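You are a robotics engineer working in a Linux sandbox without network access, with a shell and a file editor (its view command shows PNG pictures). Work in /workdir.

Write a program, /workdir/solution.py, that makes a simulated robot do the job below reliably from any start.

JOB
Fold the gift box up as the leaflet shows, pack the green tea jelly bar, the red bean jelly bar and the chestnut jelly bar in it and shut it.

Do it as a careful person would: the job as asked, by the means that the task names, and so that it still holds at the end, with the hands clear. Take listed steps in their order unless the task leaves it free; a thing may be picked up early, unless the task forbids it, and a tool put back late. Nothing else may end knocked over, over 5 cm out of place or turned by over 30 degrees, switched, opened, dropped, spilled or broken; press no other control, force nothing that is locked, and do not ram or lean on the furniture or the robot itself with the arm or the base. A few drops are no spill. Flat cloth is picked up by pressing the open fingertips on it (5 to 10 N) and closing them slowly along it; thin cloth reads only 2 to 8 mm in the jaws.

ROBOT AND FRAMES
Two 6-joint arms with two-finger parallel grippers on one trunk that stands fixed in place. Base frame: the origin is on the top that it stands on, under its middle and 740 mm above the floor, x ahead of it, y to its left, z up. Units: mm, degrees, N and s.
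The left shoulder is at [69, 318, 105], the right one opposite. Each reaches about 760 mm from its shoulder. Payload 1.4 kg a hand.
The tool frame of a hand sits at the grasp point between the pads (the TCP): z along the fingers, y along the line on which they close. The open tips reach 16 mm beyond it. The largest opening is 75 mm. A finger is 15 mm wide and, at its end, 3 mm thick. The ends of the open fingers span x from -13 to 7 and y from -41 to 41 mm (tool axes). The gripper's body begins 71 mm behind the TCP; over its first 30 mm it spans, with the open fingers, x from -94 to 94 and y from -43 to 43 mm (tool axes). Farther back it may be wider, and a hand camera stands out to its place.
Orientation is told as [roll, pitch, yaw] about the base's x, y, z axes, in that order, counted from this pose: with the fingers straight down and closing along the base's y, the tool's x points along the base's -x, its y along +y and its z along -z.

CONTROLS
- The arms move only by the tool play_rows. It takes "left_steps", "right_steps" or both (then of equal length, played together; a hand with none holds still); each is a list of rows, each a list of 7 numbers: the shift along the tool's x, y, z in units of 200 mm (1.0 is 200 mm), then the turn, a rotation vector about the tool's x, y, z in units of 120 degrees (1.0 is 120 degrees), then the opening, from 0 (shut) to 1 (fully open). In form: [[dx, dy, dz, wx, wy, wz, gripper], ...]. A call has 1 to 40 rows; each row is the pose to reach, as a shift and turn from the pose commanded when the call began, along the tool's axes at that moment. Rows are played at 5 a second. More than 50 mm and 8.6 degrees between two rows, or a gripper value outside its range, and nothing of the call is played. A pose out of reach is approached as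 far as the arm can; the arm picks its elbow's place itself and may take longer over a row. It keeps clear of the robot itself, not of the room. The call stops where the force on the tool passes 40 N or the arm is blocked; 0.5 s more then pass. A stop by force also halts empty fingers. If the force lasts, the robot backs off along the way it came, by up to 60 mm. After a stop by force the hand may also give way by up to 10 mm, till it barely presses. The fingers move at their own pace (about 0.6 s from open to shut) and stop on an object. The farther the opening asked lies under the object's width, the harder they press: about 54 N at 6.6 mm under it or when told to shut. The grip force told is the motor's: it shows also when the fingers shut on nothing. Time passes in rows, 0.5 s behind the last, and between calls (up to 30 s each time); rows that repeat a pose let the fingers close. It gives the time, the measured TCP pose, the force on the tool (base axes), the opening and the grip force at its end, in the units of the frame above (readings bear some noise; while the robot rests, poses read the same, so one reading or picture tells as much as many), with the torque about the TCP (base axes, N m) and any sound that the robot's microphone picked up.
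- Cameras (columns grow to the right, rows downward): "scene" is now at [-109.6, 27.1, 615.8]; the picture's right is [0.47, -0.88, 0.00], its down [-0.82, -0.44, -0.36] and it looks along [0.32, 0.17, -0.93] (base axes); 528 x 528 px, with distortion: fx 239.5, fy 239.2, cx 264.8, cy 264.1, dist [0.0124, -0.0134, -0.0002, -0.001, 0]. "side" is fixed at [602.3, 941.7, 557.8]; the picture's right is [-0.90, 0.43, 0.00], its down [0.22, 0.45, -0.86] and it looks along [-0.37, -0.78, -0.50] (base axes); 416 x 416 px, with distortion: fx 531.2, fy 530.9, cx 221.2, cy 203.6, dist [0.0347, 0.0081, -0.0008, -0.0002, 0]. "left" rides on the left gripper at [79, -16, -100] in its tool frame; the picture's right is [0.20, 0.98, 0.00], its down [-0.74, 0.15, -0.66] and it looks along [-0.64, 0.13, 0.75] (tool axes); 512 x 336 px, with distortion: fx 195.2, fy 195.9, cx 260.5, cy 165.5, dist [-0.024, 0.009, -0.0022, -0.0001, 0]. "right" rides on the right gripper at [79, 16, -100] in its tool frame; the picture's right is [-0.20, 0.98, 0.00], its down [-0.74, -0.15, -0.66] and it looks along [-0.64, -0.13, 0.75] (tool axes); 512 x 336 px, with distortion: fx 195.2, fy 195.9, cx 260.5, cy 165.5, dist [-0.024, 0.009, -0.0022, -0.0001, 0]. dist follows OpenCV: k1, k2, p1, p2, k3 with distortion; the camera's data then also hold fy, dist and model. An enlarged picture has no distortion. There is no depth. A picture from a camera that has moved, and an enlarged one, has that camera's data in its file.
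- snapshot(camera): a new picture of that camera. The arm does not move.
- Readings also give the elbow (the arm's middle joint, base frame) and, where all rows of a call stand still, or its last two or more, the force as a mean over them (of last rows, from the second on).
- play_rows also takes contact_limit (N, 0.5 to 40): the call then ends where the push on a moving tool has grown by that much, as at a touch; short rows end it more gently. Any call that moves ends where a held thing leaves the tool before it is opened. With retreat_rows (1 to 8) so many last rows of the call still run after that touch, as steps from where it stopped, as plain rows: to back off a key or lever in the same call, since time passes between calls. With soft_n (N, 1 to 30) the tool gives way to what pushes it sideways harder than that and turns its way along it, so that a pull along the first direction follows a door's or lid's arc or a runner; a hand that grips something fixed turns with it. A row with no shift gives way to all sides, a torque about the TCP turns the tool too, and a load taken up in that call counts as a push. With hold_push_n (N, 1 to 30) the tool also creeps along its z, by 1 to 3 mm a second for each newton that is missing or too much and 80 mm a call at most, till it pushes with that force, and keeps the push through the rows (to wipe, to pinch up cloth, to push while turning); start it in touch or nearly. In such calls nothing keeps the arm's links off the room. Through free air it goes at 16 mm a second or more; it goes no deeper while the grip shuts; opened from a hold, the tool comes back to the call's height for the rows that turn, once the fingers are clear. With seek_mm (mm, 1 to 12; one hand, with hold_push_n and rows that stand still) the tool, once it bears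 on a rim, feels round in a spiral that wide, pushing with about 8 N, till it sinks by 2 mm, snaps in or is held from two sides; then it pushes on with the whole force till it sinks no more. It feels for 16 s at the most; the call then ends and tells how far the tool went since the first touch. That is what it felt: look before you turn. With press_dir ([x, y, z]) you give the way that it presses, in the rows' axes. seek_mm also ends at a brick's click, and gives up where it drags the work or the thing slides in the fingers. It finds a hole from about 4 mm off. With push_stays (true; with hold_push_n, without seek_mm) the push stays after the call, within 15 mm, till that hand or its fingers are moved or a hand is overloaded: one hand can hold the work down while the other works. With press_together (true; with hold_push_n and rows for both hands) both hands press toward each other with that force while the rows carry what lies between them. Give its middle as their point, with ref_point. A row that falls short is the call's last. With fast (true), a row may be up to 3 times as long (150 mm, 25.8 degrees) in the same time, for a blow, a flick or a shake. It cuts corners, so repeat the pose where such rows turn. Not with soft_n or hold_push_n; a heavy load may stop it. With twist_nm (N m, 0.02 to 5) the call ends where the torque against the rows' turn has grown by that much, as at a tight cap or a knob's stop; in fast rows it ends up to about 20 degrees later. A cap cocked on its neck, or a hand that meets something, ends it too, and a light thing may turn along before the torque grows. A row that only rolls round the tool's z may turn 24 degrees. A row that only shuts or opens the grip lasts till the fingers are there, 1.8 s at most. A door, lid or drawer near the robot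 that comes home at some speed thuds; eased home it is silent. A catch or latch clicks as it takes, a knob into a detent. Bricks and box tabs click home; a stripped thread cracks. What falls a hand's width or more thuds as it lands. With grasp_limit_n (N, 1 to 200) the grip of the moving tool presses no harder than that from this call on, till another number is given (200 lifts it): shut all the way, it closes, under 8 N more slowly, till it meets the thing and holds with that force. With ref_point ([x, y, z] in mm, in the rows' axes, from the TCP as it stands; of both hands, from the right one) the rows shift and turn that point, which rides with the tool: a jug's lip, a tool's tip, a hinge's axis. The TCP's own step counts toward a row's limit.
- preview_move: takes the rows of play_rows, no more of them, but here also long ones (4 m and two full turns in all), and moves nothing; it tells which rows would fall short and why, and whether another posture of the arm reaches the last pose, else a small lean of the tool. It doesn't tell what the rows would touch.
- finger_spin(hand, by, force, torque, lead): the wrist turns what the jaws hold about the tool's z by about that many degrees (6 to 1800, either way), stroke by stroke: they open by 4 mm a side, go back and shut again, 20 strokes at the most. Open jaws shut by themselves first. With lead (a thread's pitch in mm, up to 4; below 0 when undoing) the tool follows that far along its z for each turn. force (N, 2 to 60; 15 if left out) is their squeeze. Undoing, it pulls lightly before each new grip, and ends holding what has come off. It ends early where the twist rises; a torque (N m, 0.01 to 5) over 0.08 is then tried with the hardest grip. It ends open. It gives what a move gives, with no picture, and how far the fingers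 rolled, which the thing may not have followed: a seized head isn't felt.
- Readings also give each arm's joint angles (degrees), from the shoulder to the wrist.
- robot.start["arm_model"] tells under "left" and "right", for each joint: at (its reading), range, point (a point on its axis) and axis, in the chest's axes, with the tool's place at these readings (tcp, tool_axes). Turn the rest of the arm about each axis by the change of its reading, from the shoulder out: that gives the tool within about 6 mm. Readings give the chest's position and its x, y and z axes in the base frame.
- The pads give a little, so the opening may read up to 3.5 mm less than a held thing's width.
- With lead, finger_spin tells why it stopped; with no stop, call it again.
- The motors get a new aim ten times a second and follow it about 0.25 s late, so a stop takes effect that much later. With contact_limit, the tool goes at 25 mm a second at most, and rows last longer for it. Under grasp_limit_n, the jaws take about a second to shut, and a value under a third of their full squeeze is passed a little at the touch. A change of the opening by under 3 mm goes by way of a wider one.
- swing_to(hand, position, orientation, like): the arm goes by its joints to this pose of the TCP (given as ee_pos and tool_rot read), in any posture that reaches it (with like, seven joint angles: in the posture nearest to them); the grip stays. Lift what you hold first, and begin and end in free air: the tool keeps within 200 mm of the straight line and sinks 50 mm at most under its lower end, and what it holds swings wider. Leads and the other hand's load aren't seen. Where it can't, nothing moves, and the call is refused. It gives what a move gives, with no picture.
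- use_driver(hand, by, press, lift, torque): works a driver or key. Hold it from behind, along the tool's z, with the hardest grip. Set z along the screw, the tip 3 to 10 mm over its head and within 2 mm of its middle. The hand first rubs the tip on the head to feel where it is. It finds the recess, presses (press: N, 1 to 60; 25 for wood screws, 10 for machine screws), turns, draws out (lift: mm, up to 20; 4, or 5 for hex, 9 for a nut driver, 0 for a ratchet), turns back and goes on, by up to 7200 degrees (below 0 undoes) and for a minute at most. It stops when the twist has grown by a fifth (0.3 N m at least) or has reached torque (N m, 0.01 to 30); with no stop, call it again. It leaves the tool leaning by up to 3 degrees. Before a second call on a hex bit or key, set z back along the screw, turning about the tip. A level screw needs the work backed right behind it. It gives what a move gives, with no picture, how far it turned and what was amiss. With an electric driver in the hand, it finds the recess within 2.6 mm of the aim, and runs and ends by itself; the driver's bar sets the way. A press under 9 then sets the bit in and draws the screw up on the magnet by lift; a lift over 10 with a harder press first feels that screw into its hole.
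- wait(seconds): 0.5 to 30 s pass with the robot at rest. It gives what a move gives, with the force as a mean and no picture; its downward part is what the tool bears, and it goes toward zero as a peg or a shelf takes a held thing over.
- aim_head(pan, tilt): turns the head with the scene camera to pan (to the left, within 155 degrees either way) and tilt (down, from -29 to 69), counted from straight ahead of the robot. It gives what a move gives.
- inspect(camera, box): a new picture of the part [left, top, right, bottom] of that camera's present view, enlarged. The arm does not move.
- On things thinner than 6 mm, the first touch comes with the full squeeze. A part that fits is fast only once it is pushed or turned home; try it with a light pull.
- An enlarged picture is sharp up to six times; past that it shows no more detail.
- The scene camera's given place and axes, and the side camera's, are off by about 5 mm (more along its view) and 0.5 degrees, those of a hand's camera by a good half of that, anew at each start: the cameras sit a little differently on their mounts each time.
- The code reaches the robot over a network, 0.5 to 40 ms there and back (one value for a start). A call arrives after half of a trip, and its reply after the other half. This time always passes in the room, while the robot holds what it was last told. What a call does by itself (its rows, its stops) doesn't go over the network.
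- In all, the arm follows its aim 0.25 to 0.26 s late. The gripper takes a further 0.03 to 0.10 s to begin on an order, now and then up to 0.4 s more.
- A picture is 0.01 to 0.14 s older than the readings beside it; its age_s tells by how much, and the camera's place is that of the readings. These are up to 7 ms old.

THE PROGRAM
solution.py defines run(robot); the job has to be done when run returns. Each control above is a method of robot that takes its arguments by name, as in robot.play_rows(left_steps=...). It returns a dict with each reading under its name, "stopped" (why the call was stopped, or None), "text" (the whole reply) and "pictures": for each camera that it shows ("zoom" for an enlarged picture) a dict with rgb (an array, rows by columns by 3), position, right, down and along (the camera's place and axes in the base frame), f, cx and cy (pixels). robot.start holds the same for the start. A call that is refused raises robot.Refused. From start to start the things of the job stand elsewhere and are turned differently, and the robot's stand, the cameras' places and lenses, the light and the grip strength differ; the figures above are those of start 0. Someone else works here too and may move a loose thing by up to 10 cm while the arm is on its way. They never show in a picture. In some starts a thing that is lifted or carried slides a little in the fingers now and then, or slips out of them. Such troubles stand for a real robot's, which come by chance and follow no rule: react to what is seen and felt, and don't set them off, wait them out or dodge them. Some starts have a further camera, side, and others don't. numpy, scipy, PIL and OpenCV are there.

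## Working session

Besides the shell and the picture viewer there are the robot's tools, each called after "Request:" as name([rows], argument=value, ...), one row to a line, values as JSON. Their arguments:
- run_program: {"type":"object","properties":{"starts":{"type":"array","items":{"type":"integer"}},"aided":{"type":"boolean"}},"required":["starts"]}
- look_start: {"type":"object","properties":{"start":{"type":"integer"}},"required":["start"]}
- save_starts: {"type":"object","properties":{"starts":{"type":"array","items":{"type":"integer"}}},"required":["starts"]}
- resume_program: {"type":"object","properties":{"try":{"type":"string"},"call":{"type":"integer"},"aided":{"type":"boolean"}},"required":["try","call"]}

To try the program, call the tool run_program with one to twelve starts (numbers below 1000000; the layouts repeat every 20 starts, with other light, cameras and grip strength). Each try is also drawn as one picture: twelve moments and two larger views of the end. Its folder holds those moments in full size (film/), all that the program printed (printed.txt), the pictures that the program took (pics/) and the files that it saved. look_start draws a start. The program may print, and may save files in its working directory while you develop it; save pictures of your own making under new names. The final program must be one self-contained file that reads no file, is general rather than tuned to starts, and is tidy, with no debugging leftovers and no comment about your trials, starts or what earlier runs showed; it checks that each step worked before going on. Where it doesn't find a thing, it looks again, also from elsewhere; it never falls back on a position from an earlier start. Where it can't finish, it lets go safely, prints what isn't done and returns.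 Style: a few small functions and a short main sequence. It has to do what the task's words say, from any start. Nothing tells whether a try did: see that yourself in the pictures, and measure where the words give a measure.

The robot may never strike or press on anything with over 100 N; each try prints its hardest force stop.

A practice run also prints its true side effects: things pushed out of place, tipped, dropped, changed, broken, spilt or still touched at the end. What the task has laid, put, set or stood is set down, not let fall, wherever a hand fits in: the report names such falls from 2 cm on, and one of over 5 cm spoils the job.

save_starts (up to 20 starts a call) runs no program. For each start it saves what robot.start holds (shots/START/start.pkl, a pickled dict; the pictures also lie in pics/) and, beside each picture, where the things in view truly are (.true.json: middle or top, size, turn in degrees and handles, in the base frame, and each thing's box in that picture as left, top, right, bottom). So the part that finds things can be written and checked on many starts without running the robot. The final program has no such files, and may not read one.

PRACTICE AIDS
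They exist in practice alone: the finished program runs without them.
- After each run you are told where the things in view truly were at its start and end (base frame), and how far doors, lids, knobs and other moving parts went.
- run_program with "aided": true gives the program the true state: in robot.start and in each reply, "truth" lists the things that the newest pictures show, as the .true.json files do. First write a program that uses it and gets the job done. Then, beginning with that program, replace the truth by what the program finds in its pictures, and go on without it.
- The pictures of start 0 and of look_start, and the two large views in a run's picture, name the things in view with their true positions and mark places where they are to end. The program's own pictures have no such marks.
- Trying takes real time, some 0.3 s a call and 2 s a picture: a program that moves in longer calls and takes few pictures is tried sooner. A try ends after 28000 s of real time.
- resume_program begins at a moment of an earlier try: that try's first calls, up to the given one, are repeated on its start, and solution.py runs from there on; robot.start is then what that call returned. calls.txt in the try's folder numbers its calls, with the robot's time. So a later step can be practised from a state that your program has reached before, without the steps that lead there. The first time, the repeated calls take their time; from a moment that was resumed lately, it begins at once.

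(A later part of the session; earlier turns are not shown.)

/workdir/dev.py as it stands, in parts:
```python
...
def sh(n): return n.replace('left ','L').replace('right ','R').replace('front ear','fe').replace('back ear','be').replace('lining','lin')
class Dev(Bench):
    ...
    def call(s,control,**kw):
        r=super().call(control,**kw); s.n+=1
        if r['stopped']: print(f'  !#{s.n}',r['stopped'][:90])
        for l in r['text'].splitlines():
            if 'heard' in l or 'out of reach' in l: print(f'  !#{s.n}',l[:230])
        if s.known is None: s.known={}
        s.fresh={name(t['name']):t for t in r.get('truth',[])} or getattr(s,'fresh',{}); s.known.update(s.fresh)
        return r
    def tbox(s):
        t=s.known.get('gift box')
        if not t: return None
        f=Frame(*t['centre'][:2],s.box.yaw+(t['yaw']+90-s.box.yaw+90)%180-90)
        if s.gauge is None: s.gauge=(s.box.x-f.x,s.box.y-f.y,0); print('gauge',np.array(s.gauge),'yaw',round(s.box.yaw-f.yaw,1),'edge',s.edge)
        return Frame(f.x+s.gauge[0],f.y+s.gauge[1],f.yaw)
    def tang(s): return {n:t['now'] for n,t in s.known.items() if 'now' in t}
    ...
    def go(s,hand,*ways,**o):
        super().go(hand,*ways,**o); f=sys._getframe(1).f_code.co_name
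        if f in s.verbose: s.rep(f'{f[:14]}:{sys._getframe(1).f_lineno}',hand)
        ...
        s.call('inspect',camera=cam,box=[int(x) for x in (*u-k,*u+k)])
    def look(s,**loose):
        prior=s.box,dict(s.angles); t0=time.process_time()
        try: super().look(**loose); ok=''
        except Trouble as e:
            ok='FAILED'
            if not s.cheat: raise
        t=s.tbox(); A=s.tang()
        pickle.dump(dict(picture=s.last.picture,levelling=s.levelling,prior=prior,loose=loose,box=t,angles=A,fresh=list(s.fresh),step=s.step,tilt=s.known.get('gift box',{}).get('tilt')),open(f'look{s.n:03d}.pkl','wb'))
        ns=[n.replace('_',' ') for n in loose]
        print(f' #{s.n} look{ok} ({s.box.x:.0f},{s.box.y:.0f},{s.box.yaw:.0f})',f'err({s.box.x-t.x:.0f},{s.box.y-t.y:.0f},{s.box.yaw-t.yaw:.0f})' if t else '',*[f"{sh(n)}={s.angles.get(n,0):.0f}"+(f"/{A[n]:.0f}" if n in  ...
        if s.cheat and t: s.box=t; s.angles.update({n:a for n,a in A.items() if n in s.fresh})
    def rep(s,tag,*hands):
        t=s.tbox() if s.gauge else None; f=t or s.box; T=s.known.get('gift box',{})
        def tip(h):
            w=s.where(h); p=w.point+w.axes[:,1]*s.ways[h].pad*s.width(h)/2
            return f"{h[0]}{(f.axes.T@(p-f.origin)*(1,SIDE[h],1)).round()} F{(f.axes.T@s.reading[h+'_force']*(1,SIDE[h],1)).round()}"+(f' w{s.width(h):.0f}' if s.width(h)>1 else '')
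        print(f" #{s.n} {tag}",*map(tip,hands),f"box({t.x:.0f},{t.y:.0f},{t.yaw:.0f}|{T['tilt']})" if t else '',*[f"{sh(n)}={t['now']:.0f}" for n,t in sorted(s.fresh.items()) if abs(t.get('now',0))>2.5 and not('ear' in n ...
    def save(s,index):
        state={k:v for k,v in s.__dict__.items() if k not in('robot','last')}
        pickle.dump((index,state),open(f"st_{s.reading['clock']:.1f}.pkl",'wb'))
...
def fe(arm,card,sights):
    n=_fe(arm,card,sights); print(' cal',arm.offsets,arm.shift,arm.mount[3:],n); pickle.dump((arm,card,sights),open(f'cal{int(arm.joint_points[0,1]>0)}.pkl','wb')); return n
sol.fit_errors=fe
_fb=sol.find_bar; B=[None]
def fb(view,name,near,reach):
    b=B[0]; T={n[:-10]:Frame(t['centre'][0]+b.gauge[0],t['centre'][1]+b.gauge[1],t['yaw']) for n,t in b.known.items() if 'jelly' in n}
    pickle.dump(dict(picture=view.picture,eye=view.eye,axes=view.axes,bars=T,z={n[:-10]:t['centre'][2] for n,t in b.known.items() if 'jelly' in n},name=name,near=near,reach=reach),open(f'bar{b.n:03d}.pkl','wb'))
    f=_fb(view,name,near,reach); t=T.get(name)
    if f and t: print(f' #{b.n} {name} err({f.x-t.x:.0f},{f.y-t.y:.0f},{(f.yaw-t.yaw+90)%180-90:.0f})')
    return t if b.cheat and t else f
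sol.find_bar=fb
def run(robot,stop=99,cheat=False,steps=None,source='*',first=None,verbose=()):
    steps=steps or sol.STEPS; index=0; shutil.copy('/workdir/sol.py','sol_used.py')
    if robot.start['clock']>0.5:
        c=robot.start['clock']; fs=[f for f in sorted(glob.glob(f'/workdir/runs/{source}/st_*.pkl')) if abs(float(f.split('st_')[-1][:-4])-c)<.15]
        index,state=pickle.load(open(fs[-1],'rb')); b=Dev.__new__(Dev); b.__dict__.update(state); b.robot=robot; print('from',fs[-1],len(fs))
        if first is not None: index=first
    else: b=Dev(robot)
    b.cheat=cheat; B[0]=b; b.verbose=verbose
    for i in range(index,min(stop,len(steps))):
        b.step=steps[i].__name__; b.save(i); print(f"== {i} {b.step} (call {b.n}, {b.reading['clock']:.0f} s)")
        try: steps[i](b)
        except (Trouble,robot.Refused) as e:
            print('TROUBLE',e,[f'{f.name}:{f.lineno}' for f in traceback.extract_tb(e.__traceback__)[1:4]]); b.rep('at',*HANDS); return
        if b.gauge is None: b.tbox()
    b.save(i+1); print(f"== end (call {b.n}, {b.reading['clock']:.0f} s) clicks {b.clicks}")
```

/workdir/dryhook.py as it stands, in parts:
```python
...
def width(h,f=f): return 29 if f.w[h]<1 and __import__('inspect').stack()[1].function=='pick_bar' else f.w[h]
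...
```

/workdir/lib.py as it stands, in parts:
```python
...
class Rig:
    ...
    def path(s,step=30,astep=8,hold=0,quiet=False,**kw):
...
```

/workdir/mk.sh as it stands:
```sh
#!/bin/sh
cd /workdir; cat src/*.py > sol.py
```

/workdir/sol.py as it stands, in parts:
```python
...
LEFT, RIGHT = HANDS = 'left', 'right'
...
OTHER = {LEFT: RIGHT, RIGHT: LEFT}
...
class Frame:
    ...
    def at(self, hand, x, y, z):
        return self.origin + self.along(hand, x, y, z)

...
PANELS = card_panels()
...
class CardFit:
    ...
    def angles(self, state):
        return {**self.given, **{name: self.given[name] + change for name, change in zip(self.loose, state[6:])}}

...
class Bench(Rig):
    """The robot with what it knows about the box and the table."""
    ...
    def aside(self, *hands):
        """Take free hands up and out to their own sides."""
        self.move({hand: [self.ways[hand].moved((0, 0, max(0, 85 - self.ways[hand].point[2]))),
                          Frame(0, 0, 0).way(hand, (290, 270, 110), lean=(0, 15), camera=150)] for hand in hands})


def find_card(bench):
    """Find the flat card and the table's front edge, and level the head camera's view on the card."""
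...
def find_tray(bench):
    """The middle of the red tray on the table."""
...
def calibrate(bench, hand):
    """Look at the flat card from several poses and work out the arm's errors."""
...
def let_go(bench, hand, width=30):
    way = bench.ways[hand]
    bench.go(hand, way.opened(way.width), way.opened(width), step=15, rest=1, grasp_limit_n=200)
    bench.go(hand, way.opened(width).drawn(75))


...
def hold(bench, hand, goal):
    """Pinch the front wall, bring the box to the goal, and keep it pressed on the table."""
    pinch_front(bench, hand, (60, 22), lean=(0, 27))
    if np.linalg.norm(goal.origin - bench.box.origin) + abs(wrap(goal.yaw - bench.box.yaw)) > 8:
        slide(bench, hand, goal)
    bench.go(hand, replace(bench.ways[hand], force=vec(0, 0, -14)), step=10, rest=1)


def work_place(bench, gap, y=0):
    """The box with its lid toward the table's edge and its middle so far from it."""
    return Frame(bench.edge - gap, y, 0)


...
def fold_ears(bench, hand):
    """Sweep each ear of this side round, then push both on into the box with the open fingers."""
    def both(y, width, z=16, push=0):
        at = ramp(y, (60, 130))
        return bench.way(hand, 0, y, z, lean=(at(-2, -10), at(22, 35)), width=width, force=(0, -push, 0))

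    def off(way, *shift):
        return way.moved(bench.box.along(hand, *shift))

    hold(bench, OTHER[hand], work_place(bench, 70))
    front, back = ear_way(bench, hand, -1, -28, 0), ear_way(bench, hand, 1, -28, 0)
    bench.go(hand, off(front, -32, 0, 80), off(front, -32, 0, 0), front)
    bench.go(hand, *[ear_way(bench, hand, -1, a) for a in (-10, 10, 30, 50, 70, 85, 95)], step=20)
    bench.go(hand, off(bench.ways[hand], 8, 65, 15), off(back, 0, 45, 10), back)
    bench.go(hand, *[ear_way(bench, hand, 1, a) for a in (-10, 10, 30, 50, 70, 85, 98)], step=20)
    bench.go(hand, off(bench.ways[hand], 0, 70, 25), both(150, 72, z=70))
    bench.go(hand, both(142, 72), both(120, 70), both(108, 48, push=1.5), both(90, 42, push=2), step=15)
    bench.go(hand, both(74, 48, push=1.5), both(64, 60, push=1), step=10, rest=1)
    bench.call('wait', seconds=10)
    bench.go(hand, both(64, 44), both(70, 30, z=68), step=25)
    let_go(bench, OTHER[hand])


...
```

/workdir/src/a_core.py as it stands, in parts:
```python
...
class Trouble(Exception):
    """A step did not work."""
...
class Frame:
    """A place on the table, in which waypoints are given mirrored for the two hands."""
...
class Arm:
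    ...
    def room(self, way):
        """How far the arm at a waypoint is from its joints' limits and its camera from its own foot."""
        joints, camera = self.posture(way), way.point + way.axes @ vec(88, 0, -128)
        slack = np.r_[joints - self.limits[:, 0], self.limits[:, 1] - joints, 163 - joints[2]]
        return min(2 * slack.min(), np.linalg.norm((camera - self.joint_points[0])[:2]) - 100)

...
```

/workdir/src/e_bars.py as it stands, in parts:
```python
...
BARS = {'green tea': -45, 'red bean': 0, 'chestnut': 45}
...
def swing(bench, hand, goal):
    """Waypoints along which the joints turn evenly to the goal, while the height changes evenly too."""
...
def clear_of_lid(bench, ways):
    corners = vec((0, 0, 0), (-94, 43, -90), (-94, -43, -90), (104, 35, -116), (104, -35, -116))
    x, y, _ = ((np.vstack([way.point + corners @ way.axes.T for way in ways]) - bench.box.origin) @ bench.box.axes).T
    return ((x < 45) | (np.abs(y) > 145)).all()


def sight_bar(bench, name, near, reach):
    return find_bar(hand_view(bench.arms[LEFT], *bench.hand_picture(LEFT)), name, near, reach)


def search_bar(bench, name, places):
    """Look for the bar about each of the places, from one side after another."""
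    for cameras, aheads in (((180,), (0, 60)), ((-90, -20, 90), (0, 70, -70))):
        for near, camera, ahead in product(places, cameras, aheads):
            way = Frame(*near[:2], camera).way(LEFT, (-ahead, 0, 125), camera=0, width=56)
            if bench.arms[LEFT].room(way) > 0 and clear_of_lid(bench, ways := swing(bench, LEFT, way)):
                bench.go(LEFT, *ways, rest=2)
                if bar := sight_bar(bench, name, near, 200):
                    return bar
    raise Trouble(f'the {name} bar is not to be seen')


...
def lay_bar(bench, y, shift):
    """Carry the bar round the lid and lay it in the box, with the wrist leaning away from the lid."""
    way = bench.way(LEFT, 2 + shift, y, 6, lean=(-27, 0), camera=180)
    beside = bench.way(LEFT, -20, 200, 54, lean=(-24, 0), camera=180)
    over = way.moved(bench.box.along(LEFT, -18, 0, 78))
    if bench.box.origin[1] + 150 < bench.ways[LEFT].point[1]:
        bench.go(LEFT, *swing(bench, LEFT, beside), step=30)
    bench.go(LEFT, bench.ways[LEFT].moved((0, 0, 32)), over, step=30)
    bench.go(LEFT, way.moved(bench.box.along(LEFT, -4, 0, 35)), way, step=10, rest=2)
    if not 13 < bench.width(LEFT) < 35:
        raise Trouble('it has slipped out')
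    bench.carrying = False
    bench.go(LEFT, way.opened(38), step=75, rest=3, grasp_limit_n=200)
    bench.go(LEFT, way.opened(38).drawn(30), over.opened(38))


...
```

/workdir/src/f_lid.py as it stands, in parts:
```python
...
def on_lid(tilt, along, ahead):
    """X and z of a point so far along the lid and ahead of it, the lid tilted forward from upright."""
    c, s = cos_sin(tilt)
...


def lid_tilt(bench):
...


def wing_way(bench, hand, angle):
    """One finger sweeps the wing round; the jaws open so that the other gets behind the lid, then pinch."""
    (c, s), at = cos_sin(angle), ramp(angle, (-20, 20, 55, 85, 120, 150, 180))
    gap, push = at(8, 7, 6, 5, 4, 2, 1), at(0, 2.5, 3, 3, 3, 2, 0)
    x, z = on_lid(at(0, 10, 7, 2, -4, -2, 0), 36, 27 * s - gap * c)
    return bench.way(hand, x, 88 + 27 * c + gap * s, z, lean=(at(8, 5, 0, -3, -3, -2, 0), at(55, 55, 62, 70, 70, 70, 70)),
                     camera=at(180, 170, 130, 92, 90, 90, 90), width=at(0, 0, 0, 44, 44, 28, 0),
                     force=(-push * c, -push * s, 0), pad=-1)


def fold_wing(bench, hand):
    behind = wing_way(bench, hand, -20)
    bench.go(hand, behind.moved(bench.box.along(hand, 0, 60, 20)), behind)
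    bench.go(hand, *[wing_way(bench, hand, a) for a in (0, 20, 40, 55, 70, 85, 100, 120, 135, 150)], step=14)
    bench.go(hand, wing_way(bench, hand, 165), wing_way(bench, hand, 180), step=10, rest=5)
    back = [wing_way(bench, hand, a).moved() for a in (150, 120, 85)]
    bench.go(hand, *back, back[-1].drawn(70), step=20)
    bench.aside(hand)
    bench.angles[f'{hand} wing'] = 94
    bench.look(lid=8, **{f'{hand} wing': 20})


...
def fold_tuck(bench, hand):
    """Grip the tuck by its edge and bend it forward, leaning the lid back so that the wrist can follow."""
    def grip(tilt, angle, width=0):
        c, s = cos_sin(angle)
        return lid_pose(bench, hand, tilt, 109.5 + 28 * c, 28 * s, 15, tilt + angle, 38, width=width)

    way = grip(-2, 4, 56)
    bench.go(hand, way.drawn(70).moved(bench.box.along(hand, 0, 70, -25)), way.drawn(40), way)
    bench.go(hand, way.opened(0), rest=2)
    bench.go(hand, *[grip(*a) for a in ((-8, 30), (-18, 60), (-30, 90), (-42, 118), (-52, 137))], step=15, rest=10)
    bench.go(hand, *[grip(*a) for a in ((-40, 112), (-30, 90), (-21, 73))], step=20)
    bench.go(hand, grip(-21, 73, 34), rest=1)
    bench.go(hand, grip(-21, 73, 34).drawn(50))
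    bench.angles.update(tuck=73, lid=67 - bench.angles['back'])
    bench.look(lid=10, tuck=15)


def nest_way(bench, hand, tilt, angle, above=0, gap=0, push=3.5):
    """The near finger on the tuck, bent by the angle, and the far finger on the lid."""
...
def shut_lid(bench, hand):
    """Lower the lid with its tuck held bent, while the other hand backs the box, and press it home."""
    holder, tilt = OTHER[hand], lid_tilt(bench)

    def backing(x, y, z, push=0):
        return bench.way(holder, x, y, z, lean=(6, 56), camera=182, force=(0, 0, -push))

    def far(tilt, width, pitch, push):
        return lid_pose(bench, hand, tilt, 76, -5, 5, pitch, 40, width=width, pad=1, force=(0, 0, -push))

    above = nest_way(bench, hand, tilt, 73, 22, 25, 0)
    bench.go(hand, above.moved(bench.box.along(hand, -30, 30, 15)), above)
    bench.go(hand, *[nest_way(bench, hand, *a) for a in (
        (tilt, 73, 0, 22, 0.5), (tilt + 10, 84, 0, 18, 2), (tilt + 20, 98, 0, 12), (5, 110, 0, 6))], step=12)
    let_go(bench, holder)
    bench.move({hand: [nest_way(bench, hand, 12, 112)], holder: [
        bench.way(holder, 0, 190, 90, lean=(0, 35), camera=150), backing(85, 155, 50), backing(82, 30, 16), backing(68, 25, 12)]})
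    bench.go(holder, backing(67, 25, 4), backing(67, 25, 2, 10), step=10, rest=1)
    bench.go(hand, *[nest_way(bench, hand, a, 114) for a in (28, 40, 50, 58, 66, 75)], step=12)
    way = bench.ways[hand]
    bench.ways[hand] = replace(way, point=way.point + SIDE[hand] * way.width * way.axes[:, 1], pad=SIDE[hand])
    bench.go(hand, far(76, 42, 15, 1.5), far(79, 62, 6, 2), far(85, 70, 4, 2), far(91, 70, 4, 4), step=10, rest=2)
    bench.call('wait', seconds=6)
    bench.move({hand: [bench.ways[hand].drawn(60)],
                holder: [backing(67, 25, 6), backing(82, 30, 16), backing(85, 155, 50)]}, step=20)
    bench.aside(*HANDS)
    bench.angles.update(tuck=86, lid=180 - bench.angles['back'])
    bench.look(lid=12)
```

View /workdir/tmp/a.png

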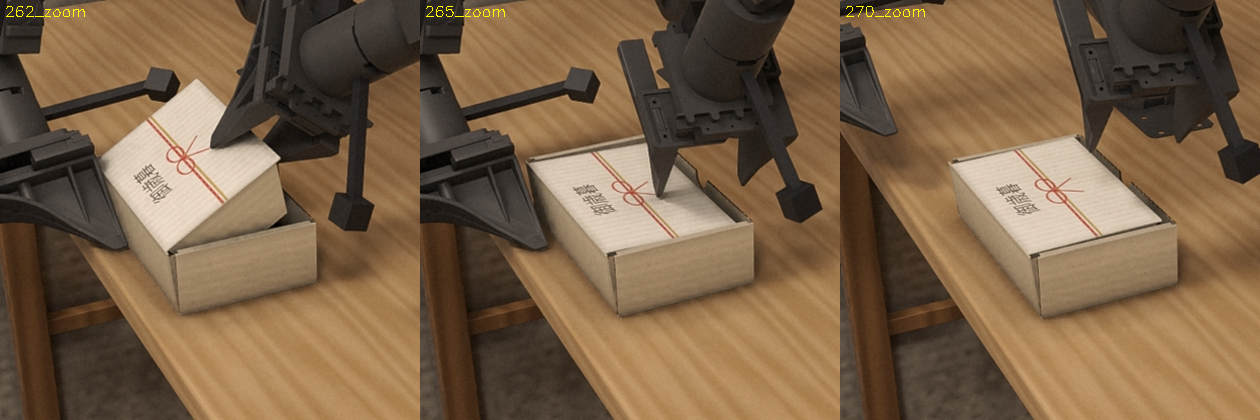

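```bash
cd /workdir; python3 - <<'E'
s=open('src/e_bars.py').read()
a=s.index("    for cameras, aheads in"); b=s.index("    raise Trouble(f'the {name} bar is not to be seen')")
s=s[:a]+'''    for near, camera, ahead in product(places, (180, 90, -90, -20), (0, 65, -65)):
        way = Frame(*near[:2], camera).way(LEFT, (-ahead, 0, 125), camera=0, width=56)
        if bench.arms[LEFT].room(way) > 0 and clear_of_lid(bench, ways := swing(bench, LEFT, way)):
            bench.go(LEFT, *ways, rest=2)
            if bar := sight_bar(bench, name, near, 200):
                return bar
'''+s[b:]
open('src/e_bars.py','w').write(s)

s=open('src/f_lid.py').read()
def rep(a,b):
    global s
    assert s.count(a)==1,a
    s=s.replace(a,b)
rep("on_lid(at(0, 10, 7, 2, -4, -2, 0), 36,","on_lid(lid_tilt(bench) + at(0, 10, 7, 2, -4, -2, 0), 36,")
rep("    behind = wing_way","    hold(bench, OTHER[hand], work_place(bench, 76))\n    behind = wing_way")
rep('''    bench.aside(hand)
    bench.angles[f'{hand} wing'] = 94
    bench.look(lid=8, **{f'{hand} wing': 20})
''','''    let_go(bench, OTHER[hand])
''')
rep("    way = grip(-2, 4, 56)\n","    hold(bench, OTHER[hand], work_place(bench, 82, -40))\n    way = grip(lid_tilt(bench), 4, 56)\n")
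rep('''    bench.angles.update(tuck=73, lid=67 - bench.angles['back'])
    bench.look(lid=10, tuck=15)
''','''    let_go(bench, OTHER[hand])
''')
rep("    above = nest_way(","    hold(bench, holder, work_place(bench, 82, -40))\n    above = nest_way(")
rep('''    bench.aside(*HANDS)
    bench.angles.update(tuck=86, lid=180 - bench.angles['back'])
    bench.look(lid=12)
''','')
open('src/f_lid.py','w').write(s)
E
cat > src/g_run.py <<'E'


# ---------------------------------------------------------------- the job

def prepare(bench):
    find_card(bench)
    find_tray(bench)
    for hand in HANDS:
        calibrate(bench, hand)
    bench.look()


def free_hands(bench):
    for hand in HANDS:
        let_go(bench, hand, max(30, bench.width(hand)))


def see_to(bench, step, arguments, expected):
    """Do a step, then look whether its creases have come to the expected angles; if not, do it again."""
    for _ in range(3):
        try:
            step(bench, *arguments)
            trouble = None
        except Trouble as error:
            trouble = error
            free_hands(bench)
        bench.aside(*HANDS)
        bench.look(expected)
        wrong = [name for name, angle in expected.items() if abs(bench.angles[name] - angle) > 17]
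        if not trouble and not wrong:
            return
        print(f'{step.__name__}:', trouble or f'not right: {wrong}')
    raise Trouble('it has failed three times')


def side_creases(hand, *names):
    return {f'{hand} {name}': 88 for name in names}


STEPS = [
    (prepare, (), {}),
    (fold_front_wall, (), {'front': 88}),
    (turn_round, (), {}),
    (fold_back_wall, (), {'back': 86}),
    *[(fold_ears, (hand,), side_creases(hand, 'front ear', 'back ear')) for hand in (LEFT, RIGHT)],
    *[(fold_side_wall, (hand,), side_creases(hand, 'side', 'rim', 'lining')) for hand in (RIGHT, LEFT)],
    *[(pack, (name,), {}) for name in BARS],
    *[(fold_wing, (hand,), side_creases(hand, 'wing')) for hand in (RIGHT, LEFT)],
    (fold_tuck, (LEFT,), {'tuck': 73, 'lid': -20}),
    (shut_lid, (LEFT,), {'lid': 92}),
]


def run(robot):
    bench = Bench(robot)
    for step in STEPS:
        see_to(bench, *step)
E
./mk.sh; python3 - <<'E'
s=open('dev.py').read()
a=s.index("    def look(s,**loose):"); b=s.index("    def rep(s,tag")
s=s[:a]+'''    def look(s,expected=None):
        prior=s.box,dict(s.angles); err=None
        try: super().look(expected)
        except Trouble as e: err=e
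        t=s.tbox(); A=s.tang()
        pickle.dump(dict(picture=s.last.picture,levelling=s.levelling,prior=prior,expected=expected,box=t,angles=A,fresh=list(s.fresh),step=s.step,tilt=s.known.get('gift box',{}).get('tilt')),open(f'look{s.n:03d}.pkl','wb'))
        ns=[n for n in PANELS if n in (expected or ()) or (n in('front','back','lid') and s.angles['back']>20)]
        print(f' #{s.n} look{"FAILED" if err else ""} ({s.box.x:.0f},{s.box.y:.0f},{s.box.yaw:.0f})',f'err({s.box.x-t.x:.0f},{s.box.y-t.y:.0f},{s.box.yaw-t.yaw:.0f})'.replace('-0','0') if t else '',*[f"{sh(n)}={s.angles.get(n,0):.0f}"+(f"/{A[n]:.0f}" if n in s.fresh else '') for n in ns])
        if err and not s.cheat: raise err
        if s.cheat and t: s.box=t; s.angles.update({n:a for n,a in A.items() if n in s.fresh})
'''+s[b:]
a=s.index("_fb=sol.find_bar"); b=s.index("def run(robot")
s=s[:a]+'''_fb=sol.find_bar; B=[None]
def fb(view,name,near,reach):
    b=B[0]; T={n[:-10]:Frame(t['centre'][0]+b.gauge[0],t['centre'][1]+b.gauge[1],t['yaw']) for n,t in b.known.items() if 'jelly' in n}
    pickle.dump(dict(picture=view.picture,eye=view.eye,axes=view.axes,bars=T,name=name,near=near,reach=reach,box=b.box),open(f'bar{b.n:03d}.pkl','wb'))
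    f=_fb(view,name,near,reach); t=T.get(name)
    print(f' #{b.n}',(f'({f.x:.0f},{f.y:.0f})'+(f'err({f.x-t.x:.0f},{f.y-t.y:.0f},{(f.yaw-t.yaw+90)%180-90:.0f})' if t else '')).replace('-0','0') if f else 'none',end='')
    return f
sol.find_bar=fb
'''+s[b:]
a=s.index("    for i in range(index,min(stop")
s=s[:a]+'''    for i in range(index,min(stop,len(steps))):
        st=steps[i]; b.step=(st if callable(st) else st[0]).__name__; b.save(i); print(f"== {i} {b.step} (call {b.n}, {b.reading['clock']:.0f} s)",end='')
        try: st(b) if callable(st) else sol.see_to(b,*st)
        except (Trouble,robot.Refused) as e:
            print('TROUBLE',e,[f'{f.name}:{f.lineno}' for f in traceback.extract_tb(e.__traceback__)[1:5]]); b.rep('at',*HANDS); return
    b.save(i+1); print(f"== end (call {b.n}, {b.reading['clock']:.0f} s) clicks {b.clicks}")
'''
s=s.replace("print(' cal',arm.offsets,arm.shift,arm.mount[3:],n)","print(' cal',arm.offsets[3:],n,end='')").replace("print('gauge',np.array(s.gauge),'yaw',round(s.box.yaw-f.yaw,1),'edge',s.edge)","print(' gauge',np.array(s.gauge[:2]),'edge',s.edge,end='')")
s=s.replace("        if r['stopped']: print(","        if r['stopped']: s.stops=getattr(s,'stops',0)+1; print(")
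s=s.replace("if 'heard' in l or 'out of reach' in l: print(f'  !#{s.n}',l[:230])","if 'heard' in l or 'out of reach' in l: print(f' !#{s.n}',l[:230],end='')")
open('dev.py','w').write(s)
E
cat dry2.py; cat dryhook.py
```

```text
"""dry run of sol.STEPS: python3 dry2.py start..."""
import sys,os,io,contextlib,json,glob,inspect,pickle
import numpy as np, dry, sol
from sol import *
class Fake(dry.Fake):
    def play_rows(s,**kw):
        c0=dict(s.c); n=len(kw.get('left_steps') or kw['right_steps']); worst={}; prev={h:np.zeros(7) for h in HANDS}
        for i in range(n):
            for h in HANDS:
                if kw.get(h+'_steps'):
                    r=np.array(kw[h+'_steps'][i]); p,R=c0[h]; s.c[h]=(p+R@r[:3]*200,R@turn(r[3:6]*120)); s.w[h]=r[6]*75
                    if np.linalg.norm(r[:3]-prev[h][:3])*200>50 or np.linalg.norm(turn_of(turn(prev[h][3:6]*120).T@turn(r[3:6]*120)))>8.6 or not 0<=r[6]<=1: worst['JUMP']=(0,i+1)
                    prev[h]=r; s.q[h],e=s.K[h].ik(*s.c[h],s.q[h])
                    if e>1: worst[h+'IK']=(-round(e),i)
            for k,v in dry.margins(s.K,s.q).items():
                if v<worst.get(k,(24 if k[1:3]=='J4' else 14 if k[1]=='J' else 3,))[0]: worst[k]=(round(v),i+1)
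        s.t+=n*.2+.5; s.n+=1
        if worst: print(' WARN',[f'{f.function}:{f.lineno}' for f in inspect.stack()[3:7] if f.function not in('go','move','<module>','main')][:3],n,'rows',worst)
        return s.reply()
def main(start,first=0):
    T={t['name']:t for f in glob.glob(f'/workdir/shots/{start}/pics/*.true.json') for t in json.load(open(f))['things']}; t=T['gift box']
    def find(b):
        b.move({hand: [Frame(0, 0, 0).way(hand, (350, 330, 105), camera=180)] for hand in HANDS})
        b.box=Frame(*t['centre'][:2],t['yaw']+90); b.edge=290 if start==19 else 340; b.T=T
    sol.find_card=find; sol.fit_errors=lambda *a:8; Bench.look=lambda s,**k:None
    f=Fake([0,0,0],start=start); b=Bench(f)
    if os.path.exists('/workdir/dryhook.py'): exec(open('/workdir/dryhook.py').read(),dict(sol=sol,T=T,b=b,f=f,np=np))
    for st in sol.STEPS:
        try: st(b)
        except Trouble as e: print('TROUBLE',st.__name__,e)
        if '-t' in sys.argv: print(st.__name__,round(f.t))
    print('start',start,'sim s',round(f.t),'calls',f.n)
if __name__=='__main__':
    for s in sys.argv[1:]:
        if s.isdigit(): main(int(s))
sol.find_bar=lambda v,name,*a,T=T,sol=sol: sol.Frame(*T[name+' jelly bar']['centre'][:2],T[name+' jelly bar']['yaw'])
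def width(h,f=f): return 29 if f.w[h]<1 and __import__('inspect').stack()[1].function=='pick_bar' else f.w[h]
b.width=width
```

```bash
cd /workdir; python3 - <<'E'
s=open('dry2.py').read()
s=s.replace("Bench.look=lambda s,**k:None","Bench.look=lambda s,e=None: s.angles.update(e or {})\n    def tray(b): b.tray=Frame(*T['sweets tray']['centre'][:2],0)\n    sol.find_tray=tray")
s=s.replace("try: st(b)","try: sol.see_to(b,*st)").replace("st.__name__","st[0].__name__")
open('dry2.py','w').write(s)
E
cat > dryhook.py <<'E'
bars={n:sol.Frame(*T[n+' jelly bar']['centre'][:2],T[n+' jelly bar']['yaw']) for n in sol.BARS}
sol.find_bar=lambda v,name,*a,bars=bars: bars[name]
def width(h,f=f): return 29 if f.w[h]<1 and __import__('inspect').stack()[1].function in('pick_bar','lay_bar') else f.w[h]
b.width=width
if not hasattr(sol,'_lay'): sol._lay=sol.lay_bar; sol._grip=sol.Bench.go
def lay(b,y,sh,bars=bars,sol=sol):
    sol._lay(b,y,sh); bars[[n for n in sol.BARS if sol.BARS[n]==y][0]]=sol.Frame(b.box.x,b.box.y+y,0)
sol.lay_bar=lay
def go(s,*a,sol=sol,**k):
    if k.get('grasp_limit_n')==4: s.clicks+=2
    return sol._grip(s,*a,**k)
sol.Bench.go=go
E
python3 dry2.py 0 -t; python3 dry2.py 2 9 14 16
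```

```text
 WARN ['find:23', 'prepare:1102', 'see_to:1118'] 9 rows {'rJ4': (14, 1), 'lJ4': (24, 9)}
 WARN ['calibrate:621'] 9 rows {'lJ4': (23, 1), 'rJ4': (24, 9)}
 WARN ['calibrate:621'] 5 rows {'rJ4': (24, 5)}
 WARN ['calibrate:621'] 9 rows {'rJ4': (24, 9)}
 WARN ['calibrate:621'] 12 rows {'rJ4': (24, 12)}
 WARN ['calibrate:621'] 16 rows {'rJ4': (24, 16)}
 WARN ['calibrate:621'] 5 rows {'rJ4': (24, 5)}
 WARN ['calibrate:621'] 9 rows {'rJ4': (24, 9)}
 WARN ['calibrate:621'] 12 rows {'rJ4': (24, 12)}
 WARN ['aside:536', 'calibrate:623', 'prepare:1105'] 8 rows {'rJ4': (24, 8)}
 WARN ['calibrate:621'] 9 rows {'rJ4': (15, 7)}
 WARN ['calibrate:621'] 12 rows {'rJ4': (20, 1)}
prepare 46
fold_front_wall 91
 WARN ['let_go:647'] 2 rows {'lJ4': (17, 2)}
 WARN ['aside:536', 'see_to:1123'] 10 rows {'lJ4': (17, 1)}
turn_round 118
 WARN ['fold_back_wall:761'] 12 rows {'rJ4': (23, 5)}
 WARN ['fold_back_wall:762'] 26 rows {'rJ4': (20, 20)}
 WARN ['fold_back_wall:766'] 13 rows {'rJ4': (22, 12)}
 WARN ['lift_off:640'] 7 rows {'rJ4': (22, 1)}
 WARN ['lift_off:641'] 2 rows {'rJ4': (22, 1)}
 WARN ['aside:536', 'see_to:1123'] 8 rows {'rJ4': (19, 3)}
fold_back_wall 154
 WARN ['fold_ears:793'] 11 rows {'lelbow': (2, 10)}
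fold_ears 193
 WARN ['fold_ears:793'] 11 rows {'relbow': (2, 10)}
fold_ears 230
fold_side_wall 262
fold_side_wall 294
 WARN ['search_bar:935'] 9 rows {'lJ4': (18, 9)}
 WARN ['lay_bar:975'] 12 rows {'lcam': (-5, 5)}
 WARN ['search_bar:935'] 8 rows {'lJ4': (14, 5)}
 WARN ['aside:536', 'see_to:1123'] 10 rows {'lJ4': (14, 1)}
pack 319
 WARN ['search_bar:935'] 9 rows {'lJ4': (18, 9)}
 WARN ['search_bar:935'] 8 rows {'lJ4': (14, 8)}
 WARN ['aside:536', 'see_to:1123'] 9 rows {'lJ4': (14, 1)}
pack 343
 WARN ['search_bar:935'] 9 rows {'lJ4': (18, 9)}
 WARN ['search_bar:935'] 8 rows {'lJ4': (17, 8)}
 WARN ['aside:536', 'see_to:1123'] 8 rows {'lJ4': (17, 1)}
pack 367
 WARN ['fold_wing:1032'] 9 rows {'rJ4': (18, 4)}
fold_wing 389
 WARN ['fold_wing:1032'] 9 rows {'lJ4': (18, 4)}
fold_wing 411
 WARN ['fold_tuck:1053'] 14 rows {'lJ4': (20, 9)}
fold_tuck 436
 WARN ['aside:536', 'see_to:1123'] 11 rows {'rJ4': (22, 7)}
shut_lid 473
start 0 sim s 473 calls 205
 WARN ['find:23', 'prepare:1102', 'see_to:1118'] 2 rows {'lJ4': (21, 1), 'rJ4': (19, 1)}
 WARN ['calibrate:621'] 9 rows {'lJ4': (24, 1), 'rJ4': (24, 9)}
 WARN ['calibrate:621'] 5 rows {'rJ4': (24, 5)}
 WARN ['calibrate:621'] 9 rows {'rJ4': (24, 9)}
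 WARN ['calibrate:621'] 12 rows {'rJ4': (24, 12)}
 WARN ['calibrate:621'] 16 rows {'rJ4': (24, 16)}
 WARN ['calibrate:621'] 5 rows {'rJ4': (24, 5)}
 WARN ['calibrate:621'] 9 rows {'rJ4': (24, 9)}
 WARN ['calibrate:621'] 12 rows {'rJ4': (24, 12)}
 WARN ['aside:536', 'calibrate:623', 'prepare:1105'] 8 rows {'rJ4': (24, 8)}
 WARN ['calibrate:621'] 9 rows {'rJ4': (17, 7)}
 WARN ['calibrate:621'] 12 rows {'rJ4': (21, 1)}
 WARN ['let_go:647'] 2 rows {'lJ4': (17, 2)}
 WARN ['aside:536', 'see_to:1123'] 10 rows {'lJ4': (17, 1)}
 WARN ['fold_back_wall:761'] 12 rows {'rJ4': (23, 5)}
 WARN ['fold_back_wall:762'] 26 rows {'rJ4': (20, 20)}
 WARN ['fold_back_wall:766'] 13 rows {'rJ4': (22, 12)}
 WARN ['lift_off:640'] 7 rows {'rJ4': (22, 1)}
 WARN ['lift_off:641'] 2 rows {'rJ4': (22, 1)}
 WARN ['aside:536', 'see_to:1123'] 8 rows {'rJ4': (19, 3)}
 WARN ['fold_ears:793'] 11 rows {'lelbow': (2, 10)}
 WARN ['fold_ears:793'] 11 rows {'relbow': (2, 10)}
 WARN ['search_bar:935'] 14 rows {'lJ4': (15, 12)}
 WARN ['pick_bar:955'] 14 rows {'lJ4': (17, 1)}
 WARN ['search_bar:935'] 8 rows {'lJ4': (14, 5)}
 WARN ['aside:536', 'see_to:1123'] 10 rows {'lJ4': (14, 1)}
 WARN ['search_bar:935'] 14 rows {'lJ4': (15, 12)}
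 WARN ['pick_bar:955'] 14 rows {'lJ4': (17, 1)}
 WARN ['search_bar:935'] 8 rows {'lJ4': (14, 8)}
 WARN ['aside:536', 'see_to:1123'] 9 rows {'lJ4': (14, 1)}
 WARN ['search_bar:935'] 14 rows {'lJ4': (15, 12)}
 WARN ['pick_bar:955'] 14 rows {'lJ4': (20, 1)}
 WARN ['lay_bar:975'] 18 rows {'lcam': (-1, 5)}
 WARN ['search_bar:935'] 8 rows {'lJ4': (17, 8)}
 WARN ['aside:536', 'see_to:1123'] 8 rows {'lJ4': (17, 1)}
 WARN ['fold_wing:1032'] 9 rows {'rJ4': (18, 4)}
 WARN ['fold_wing:1032'] 9 rows {'lJ4': (18, 4)}
 WARN ['fold_tuck:1053'] 14 rows {'lJ4': (20, 9)}
 WARN ['aside:536', 'see_to:1123'] 11 rows {'rJ4': (22, 7)}
start 2 sim s 478 calls 204
 WARN ['find:23', 'prepare:1102', 'see_to:1118'] 2 rows {'lJ4': (17, 1), 'rJ4': (17, 1)}
 WARN ['calibrate:621'] 9 rows {'lJ4': (24, 1), 'rJ4': (24, 9)}
 WARN ['calibrate:621'] 5 rows {'rJ4': (24, 5)}
 WARN ['calibrate:621'] 9 rows {'rJ4': (24, 9)}
 WARN ['calibrate:621'] 12 rows {'rJ4': (24, 12)}
 WARN ['calibrate:621'] 16 rows {'rJ4': (24, 16)}
 WARN ['calibrate:621'] 5 rows {'rJ4': (24, 5)}
 WARN ['calibrate:621'] 9 rows {'rJ4': (24, 9)}
 WARN ['calibrate:621'] 12 rows {'rJ4': (24, 12)}
 WARN ['aside:536', 'calibrate:623', 'prepare:1105'] 8 rows {'rJ4': (24, 8)}
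 WARN ['calibrate:621'] 9 rows {'rJ4': (16, 9)}
 WARN ['calibrate:621'] 12 rows {'rJ4': (20, 1)}
 WARN ['pinch_front:653'] 15 rows {'lJ4': (20, 13)}
 WARN ['let_go:647'] 2 rows {'lJ4': (17, 2)}
 WARN ['aside:536', 'see_to:1123'] 10 rows {'lJ4': (17, 1)}
 WARN ['fold_back_wall:761'] 12 rows {'rJ4': (23, 4)}
 WARN ['fold_back_wall:762'] 26 rows {'rJ4': (20, 20)}
 WARN ['fold_back_wall:766'] 13 rows {'rJ4': (22, 12)}
 WARN ['lift_off:640'] 7 rows {'rJ4': (22, 1)}
 WARN ['lift_off:641'] 2 rows {'rJ4': (22, 1)}
 WARN ['aside:536', 'see_to:1123'] 8 rows {'rJ4': (19, 4)}
 WARN ['fold_ears:793'] 11 rows {'lelbow': (2, 10)}
 WARN ['fold_ears:793'] 11 rows {'relbow': (2, 10)}
 WARN ['search_bar:935'] 14 rows {'lJ4': (13, 12)}
 WARN ['pick_bar:955'] 14 rows {'lJ4': (14, 1)}
 WARN ['search_bar:935'] 8 rows {'lJ4': (14, 5)}
 WARN ['aside:536', 'see_to:1123'] 10 rows {'lJ4': (14, 1)}
 WARN ['search_bar:935'] 14 rows {'lJ4': (13, 12)}
 WARN ['pick_bar:955'] 14 rows {'lJ4': (14, 1)}
 WARN ['search_bar:935'] 8 rows {'lJ4': (14, 8)}
 WARN ['aside:536', 'see_to:1123'] 9 rows {'lJ4': (14, 1)}
 WARN ['search_bar:935'] 14 rows {'lJ4': (13, 12)}
 WARN ['pick_bar:955'] 17 rows {'lJ4': (17, 1)}
 WARN ['search_bar:935'] 8 rows {'lJ4': (17, 6)}
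 WARN ['aside:536', 'see_to:1123'] 8 rows {'lJ4': (17, 1)}
 WARN ['fold_wing:1032'] 9 rows {'rJ4': (18, 4)}
 WARN ['fold_wing:1032'] 9 rows {'lJ4': (18, 4)}
 WARN ['fold_tuck:1053'] 14 rows {'lJ4': (21, 9)}
 WARN ['aside:536', 'see_to:1123'] 11 rows {'rJ4': (22, 7)}
start 9 sim s 484 calls 207
 WARN ['find:23', 'prepare:1102', 'see_to:1118'] 2 rows {'lJ4': (21, 1), 'rJ4': (19, 1)}
 WARN ['calibrate:621'] 9 rows {'lJ4': (24, 1), 'rJ4': (24, 9)}
 WARN ['calibrate:621'] 5 rows {'rJ4': (24, 5)}
 WARN ['calibrate:621'] 9 rows {'rJ4': (24, 9)}
 WARN ['calibrate:621'] 12 rows {'rJ4': (24, 12)}
 WARN ['calibrate:621'] 16 rows {'rJ4': (24, 16)}
 WARN ['calibrate:621'] 5 rows {'rJ4': (24, 5)}
 WARN ['calibrate:621'] 9 rows {'rJ4': (24, 9)}
 WARN ['calibrate:621'] 12 rows {'rJ4': (24, 12)}
 WARN ['aside:536', 'calibrate:623', 'prepare:1105'] 8 rows {'rJ4': (24, 8)}
 WARN ['calibrate:621'] 9 rows {'rJ4': (16, 9)}
 WARN ['calibrate:621'] 12 rows {'rJ4': (20, 1)}
 WARN ['pinch_front:653'] 14 rows {'lJ4': (20, 12)}
 WARN ['let_go:647'] 2 rows {'lJ4': (17, 2)}
 WARN ['aside:536', 'see_to:1123'] 10 rows {'lJ4': (17, 1)}
 WARN ['fold_back_wall:761'] 12 rows {'rJ4': (23, 4)}
 WARN ['fold_back_wall:762'] 26 rows {'rJ4': (20, 20)}
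 WARN ['fold_back_wall:766'] 13 rows {'rJ4': (22, 13)}
 WARN ['lift_off:640'] 7 rows {'rJ4': (22, 1)}
 WARN ['lift_off:641'] 2 rows {'rJ4': (22, 1)}
 WARN ['aside:536', 'see_to:1123'] 8 rows {'rJ4': (19, 4)}
 WARN ['fold_ears:793'] 11 rows {'lelbow': (2, 10)}
 WARN ['fold_ears:793'] 11 rows {'relbow': (2, 10)}
 WARN ['search_bar:935'] 14 rows {'lJ4': (17, 14)}
 WARN ['pick_bar:955'] 15 rows {'lJ4': (19, 1)}
 WARN ['search_bar:935'] 8 rows {'lJ4': (14, 5)}
 WARN ['aside:536', 'see_to:1123'] 10 rows {'lJ4': (14, 1)}
 WARN ['search_bar:935'] 14 rows {'lJ4': (17, 14)}
 WARN ['pick_bar:955'] 16 rows {'lJ4': (20, 1)}
 WARN ['search_bar:935'] 8 rows {'lJ4': (14, 8)}
 WARN ['aside:536', 'see_to:1123'] 9 rows {'lJ4': (14, 1)}
 WARN ['search_bar:935'] 14 rows {'lJ4': (17, 14)}
 WARN ['pick_bar:955'] 16 rows {'lJ4': (17, 1)}
 WARN ['search_bar:935'] 8 rows {'lJ4': (17, 8)}
 WARN ['aside:536', 'see_to:1123'] 8 rows {'lJ4': (17, 1)}
 WARN ['fold_wing:1032'] 9 rows {'rJ4': (18, 4)}
 WARN ['fold_wing:1032'] 9 rows {'lJ4': (18, 4)}
 WARN ['fold_tuck:1053'] 14 rows {'lJ4': (20, 9)}
 WARN ['aside:536', 'see_to:1123'] 11 rows {'rJ4': (22, 7)}
start 14 sim s 490 calls 211
 WARN ['find:23', 'prepare:1102', 'see_to:1118'] 8 rows {'lJ4': (14, 2), 'rJ4': (13, 2)}
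 WARN ['calibrate:621'] 9 rows {'lJ4': (24, 1), 'rJ4': (24, 9)}
 WARN ['calibrate:621'] 5 rows {'rJ4': (24, 5)}
 WARN ['calibrate:621'] 9 rows {'rJ4': (24, 9)}
 WARN ['calibrate:621'] 12 rows {'rJ4': (24, 12)}
 WARN ['calibrate:621'] 16 rows {'rJ4': (24, 16)}
 WARN ['calibrate:621'] 5 rows {'rJ4': (24, 5)}
 WARN ['calibrate:621'] 9 rows {'rJ4': (24, 9)}
 WARN ['calibrate:621'] 12 rows {'rJ4': (24, 12)}
 WARN ['aside:536', 'calibrate:623', 'prepare:1105'] 8 rows {'rJ4': (24, 8)}
 WARN ['calibrate:621'] 9 rows {'rJ4': (15, 7)}
 WARN ['calibrate:621'] 12 rows {'rJ4': (20, 1)}
 WARN ['pinch_front:653'] 12 rows {'lJ4': (24, 10)}
 WARN ['let_go:647'] 2 rows {'lJ4': (17, 2)}
 WARN ['aside:536', 'see_to:1123'] 10 rows {'lJ4': (17, 1)}
 WARN ['fold_back_wall:761'] 12 rows {'rJ4': (23, 5)}
 WARN ['fold_back_wall:762'] 26 rows {'rJ4': (20, 20)}
 WARN ['fold_back_wall:766'] 13 rows {'rJ4': (22, 12)}
 WARN ['lift_off:640'] 7 rows {'rJ4': (22, 1)}
 WARN ['lift_off:641'] 2 rows {'rJ4': (22, 1)}
 WARN ['aside:536', 'see_to:1123'] 8 rows {'rJ4': (19, 4)}
 WARN ['fold_ears:793'] 11 rows {'lelbow': (2, 10)}
 WARN ['fold_ears:793'] 11 rows {'relbow': (2, 10)}
 WARN ['search_bar:935'] 13 rows {'lJ4': (18, 13)}
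 WARN ['lay_bar:975'] 12 rows {'lcam': (-11, 6)}
 WARN ['search_bar:935'] 8 rows {'lJ4': (14, 5)}
 WARN ['aside:536', 'see_to:1123'] 10 rows {'lJ4': (14, 1)}
 WARN ['search_bar:935'] 13 rows {'lJ4': (18, 13)}
 WARN ['pick_bar:955'] 8 rows {'lJ4': (23, 1)}
 WARN ['search_bar:935'] 8 rows {'lJ4': (14, 8)}
 WARN ['aside:536', 'see_to:1123'] 9 rows {'lJ4': (14, 1)}
 WARN ['search_bar:935'] 13 rows {'lJ4': (18, 13)}
 WARN ['pick_bar:955'] 8 rows {'lJ4': (23, 1)}
 WARN ['search_bar:935'] 8 rows {'lJ4': (17, 8)}
 WARN ['aside:536', 'see_to:1123'] 8 rows {'lJ4': (17, 1)}
 WARN ['fold_wing:1032'] 9 rows {'rJ4': (18, 4)}
 WARN ['fold_wing:1032'] 9 rows {'lJ4': (18, 4)}
 WARN ['fold_tuck:1053'] 14 rows {'lJ4': (20, 9)}
 WARN ['aside:536', 'see_to:1123'] 11 rows {'rJ4': (22, 7)}
start 16 sim s 476 calls 205
```

```bash
cd /workdir; sed -i "s/(24 if k\[1:3\]=='J4' else 14 if k\[1\]=='J' else 3,)/(6 if k[1:3]=='J4' else 12 if k[1]=='J' else 1,)/" dry2.py
python3 - <<'E'
s=open('src/e_bars.py').read()
s=s.replace("(-ahead, 0, 125)","(-ahead, 0, 115)")
s=s.replace('''    beside = bench.way(LEFT, -20, 200, 54, lean=(-24, 0), camera=180)
''','''    wide = Frame(0, 0, 0).way(LEFT, (275, 280, 54), lean=(-8, 0), camera=180)
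    beside = bench.way(LEFT, -10, 175, 54, lean=(-20, 0), camera=180)
''').replace("*swing(bench, LEFT, beside), step=30)","*swing(bench, LEFT, wide), beside, step=30)")
open('src/e_bars.py','w').write(s)
E
./mk.sh; python3 dry2.py 0 3 5 7 8 11 12 16 | head -30
cat > solution.py <<'E'
import sys; sys.path.insert(0,'/workdir')
import dev
def run(robot): dev.run(robot,verbose=('shut_lid','fold_tuck'))
E
```

```text
start 0 sim s 472 calls 205
start 3 sim s 476 calls 205
start 5 sim s 471 calls 205
start 7 sim s 478 calls 204
start 8 sim s 471 calls 205
start 11 sim s 478 calls 204
start 12 sim s 477 calls 205
start 16 sim s 476 calls 205
```

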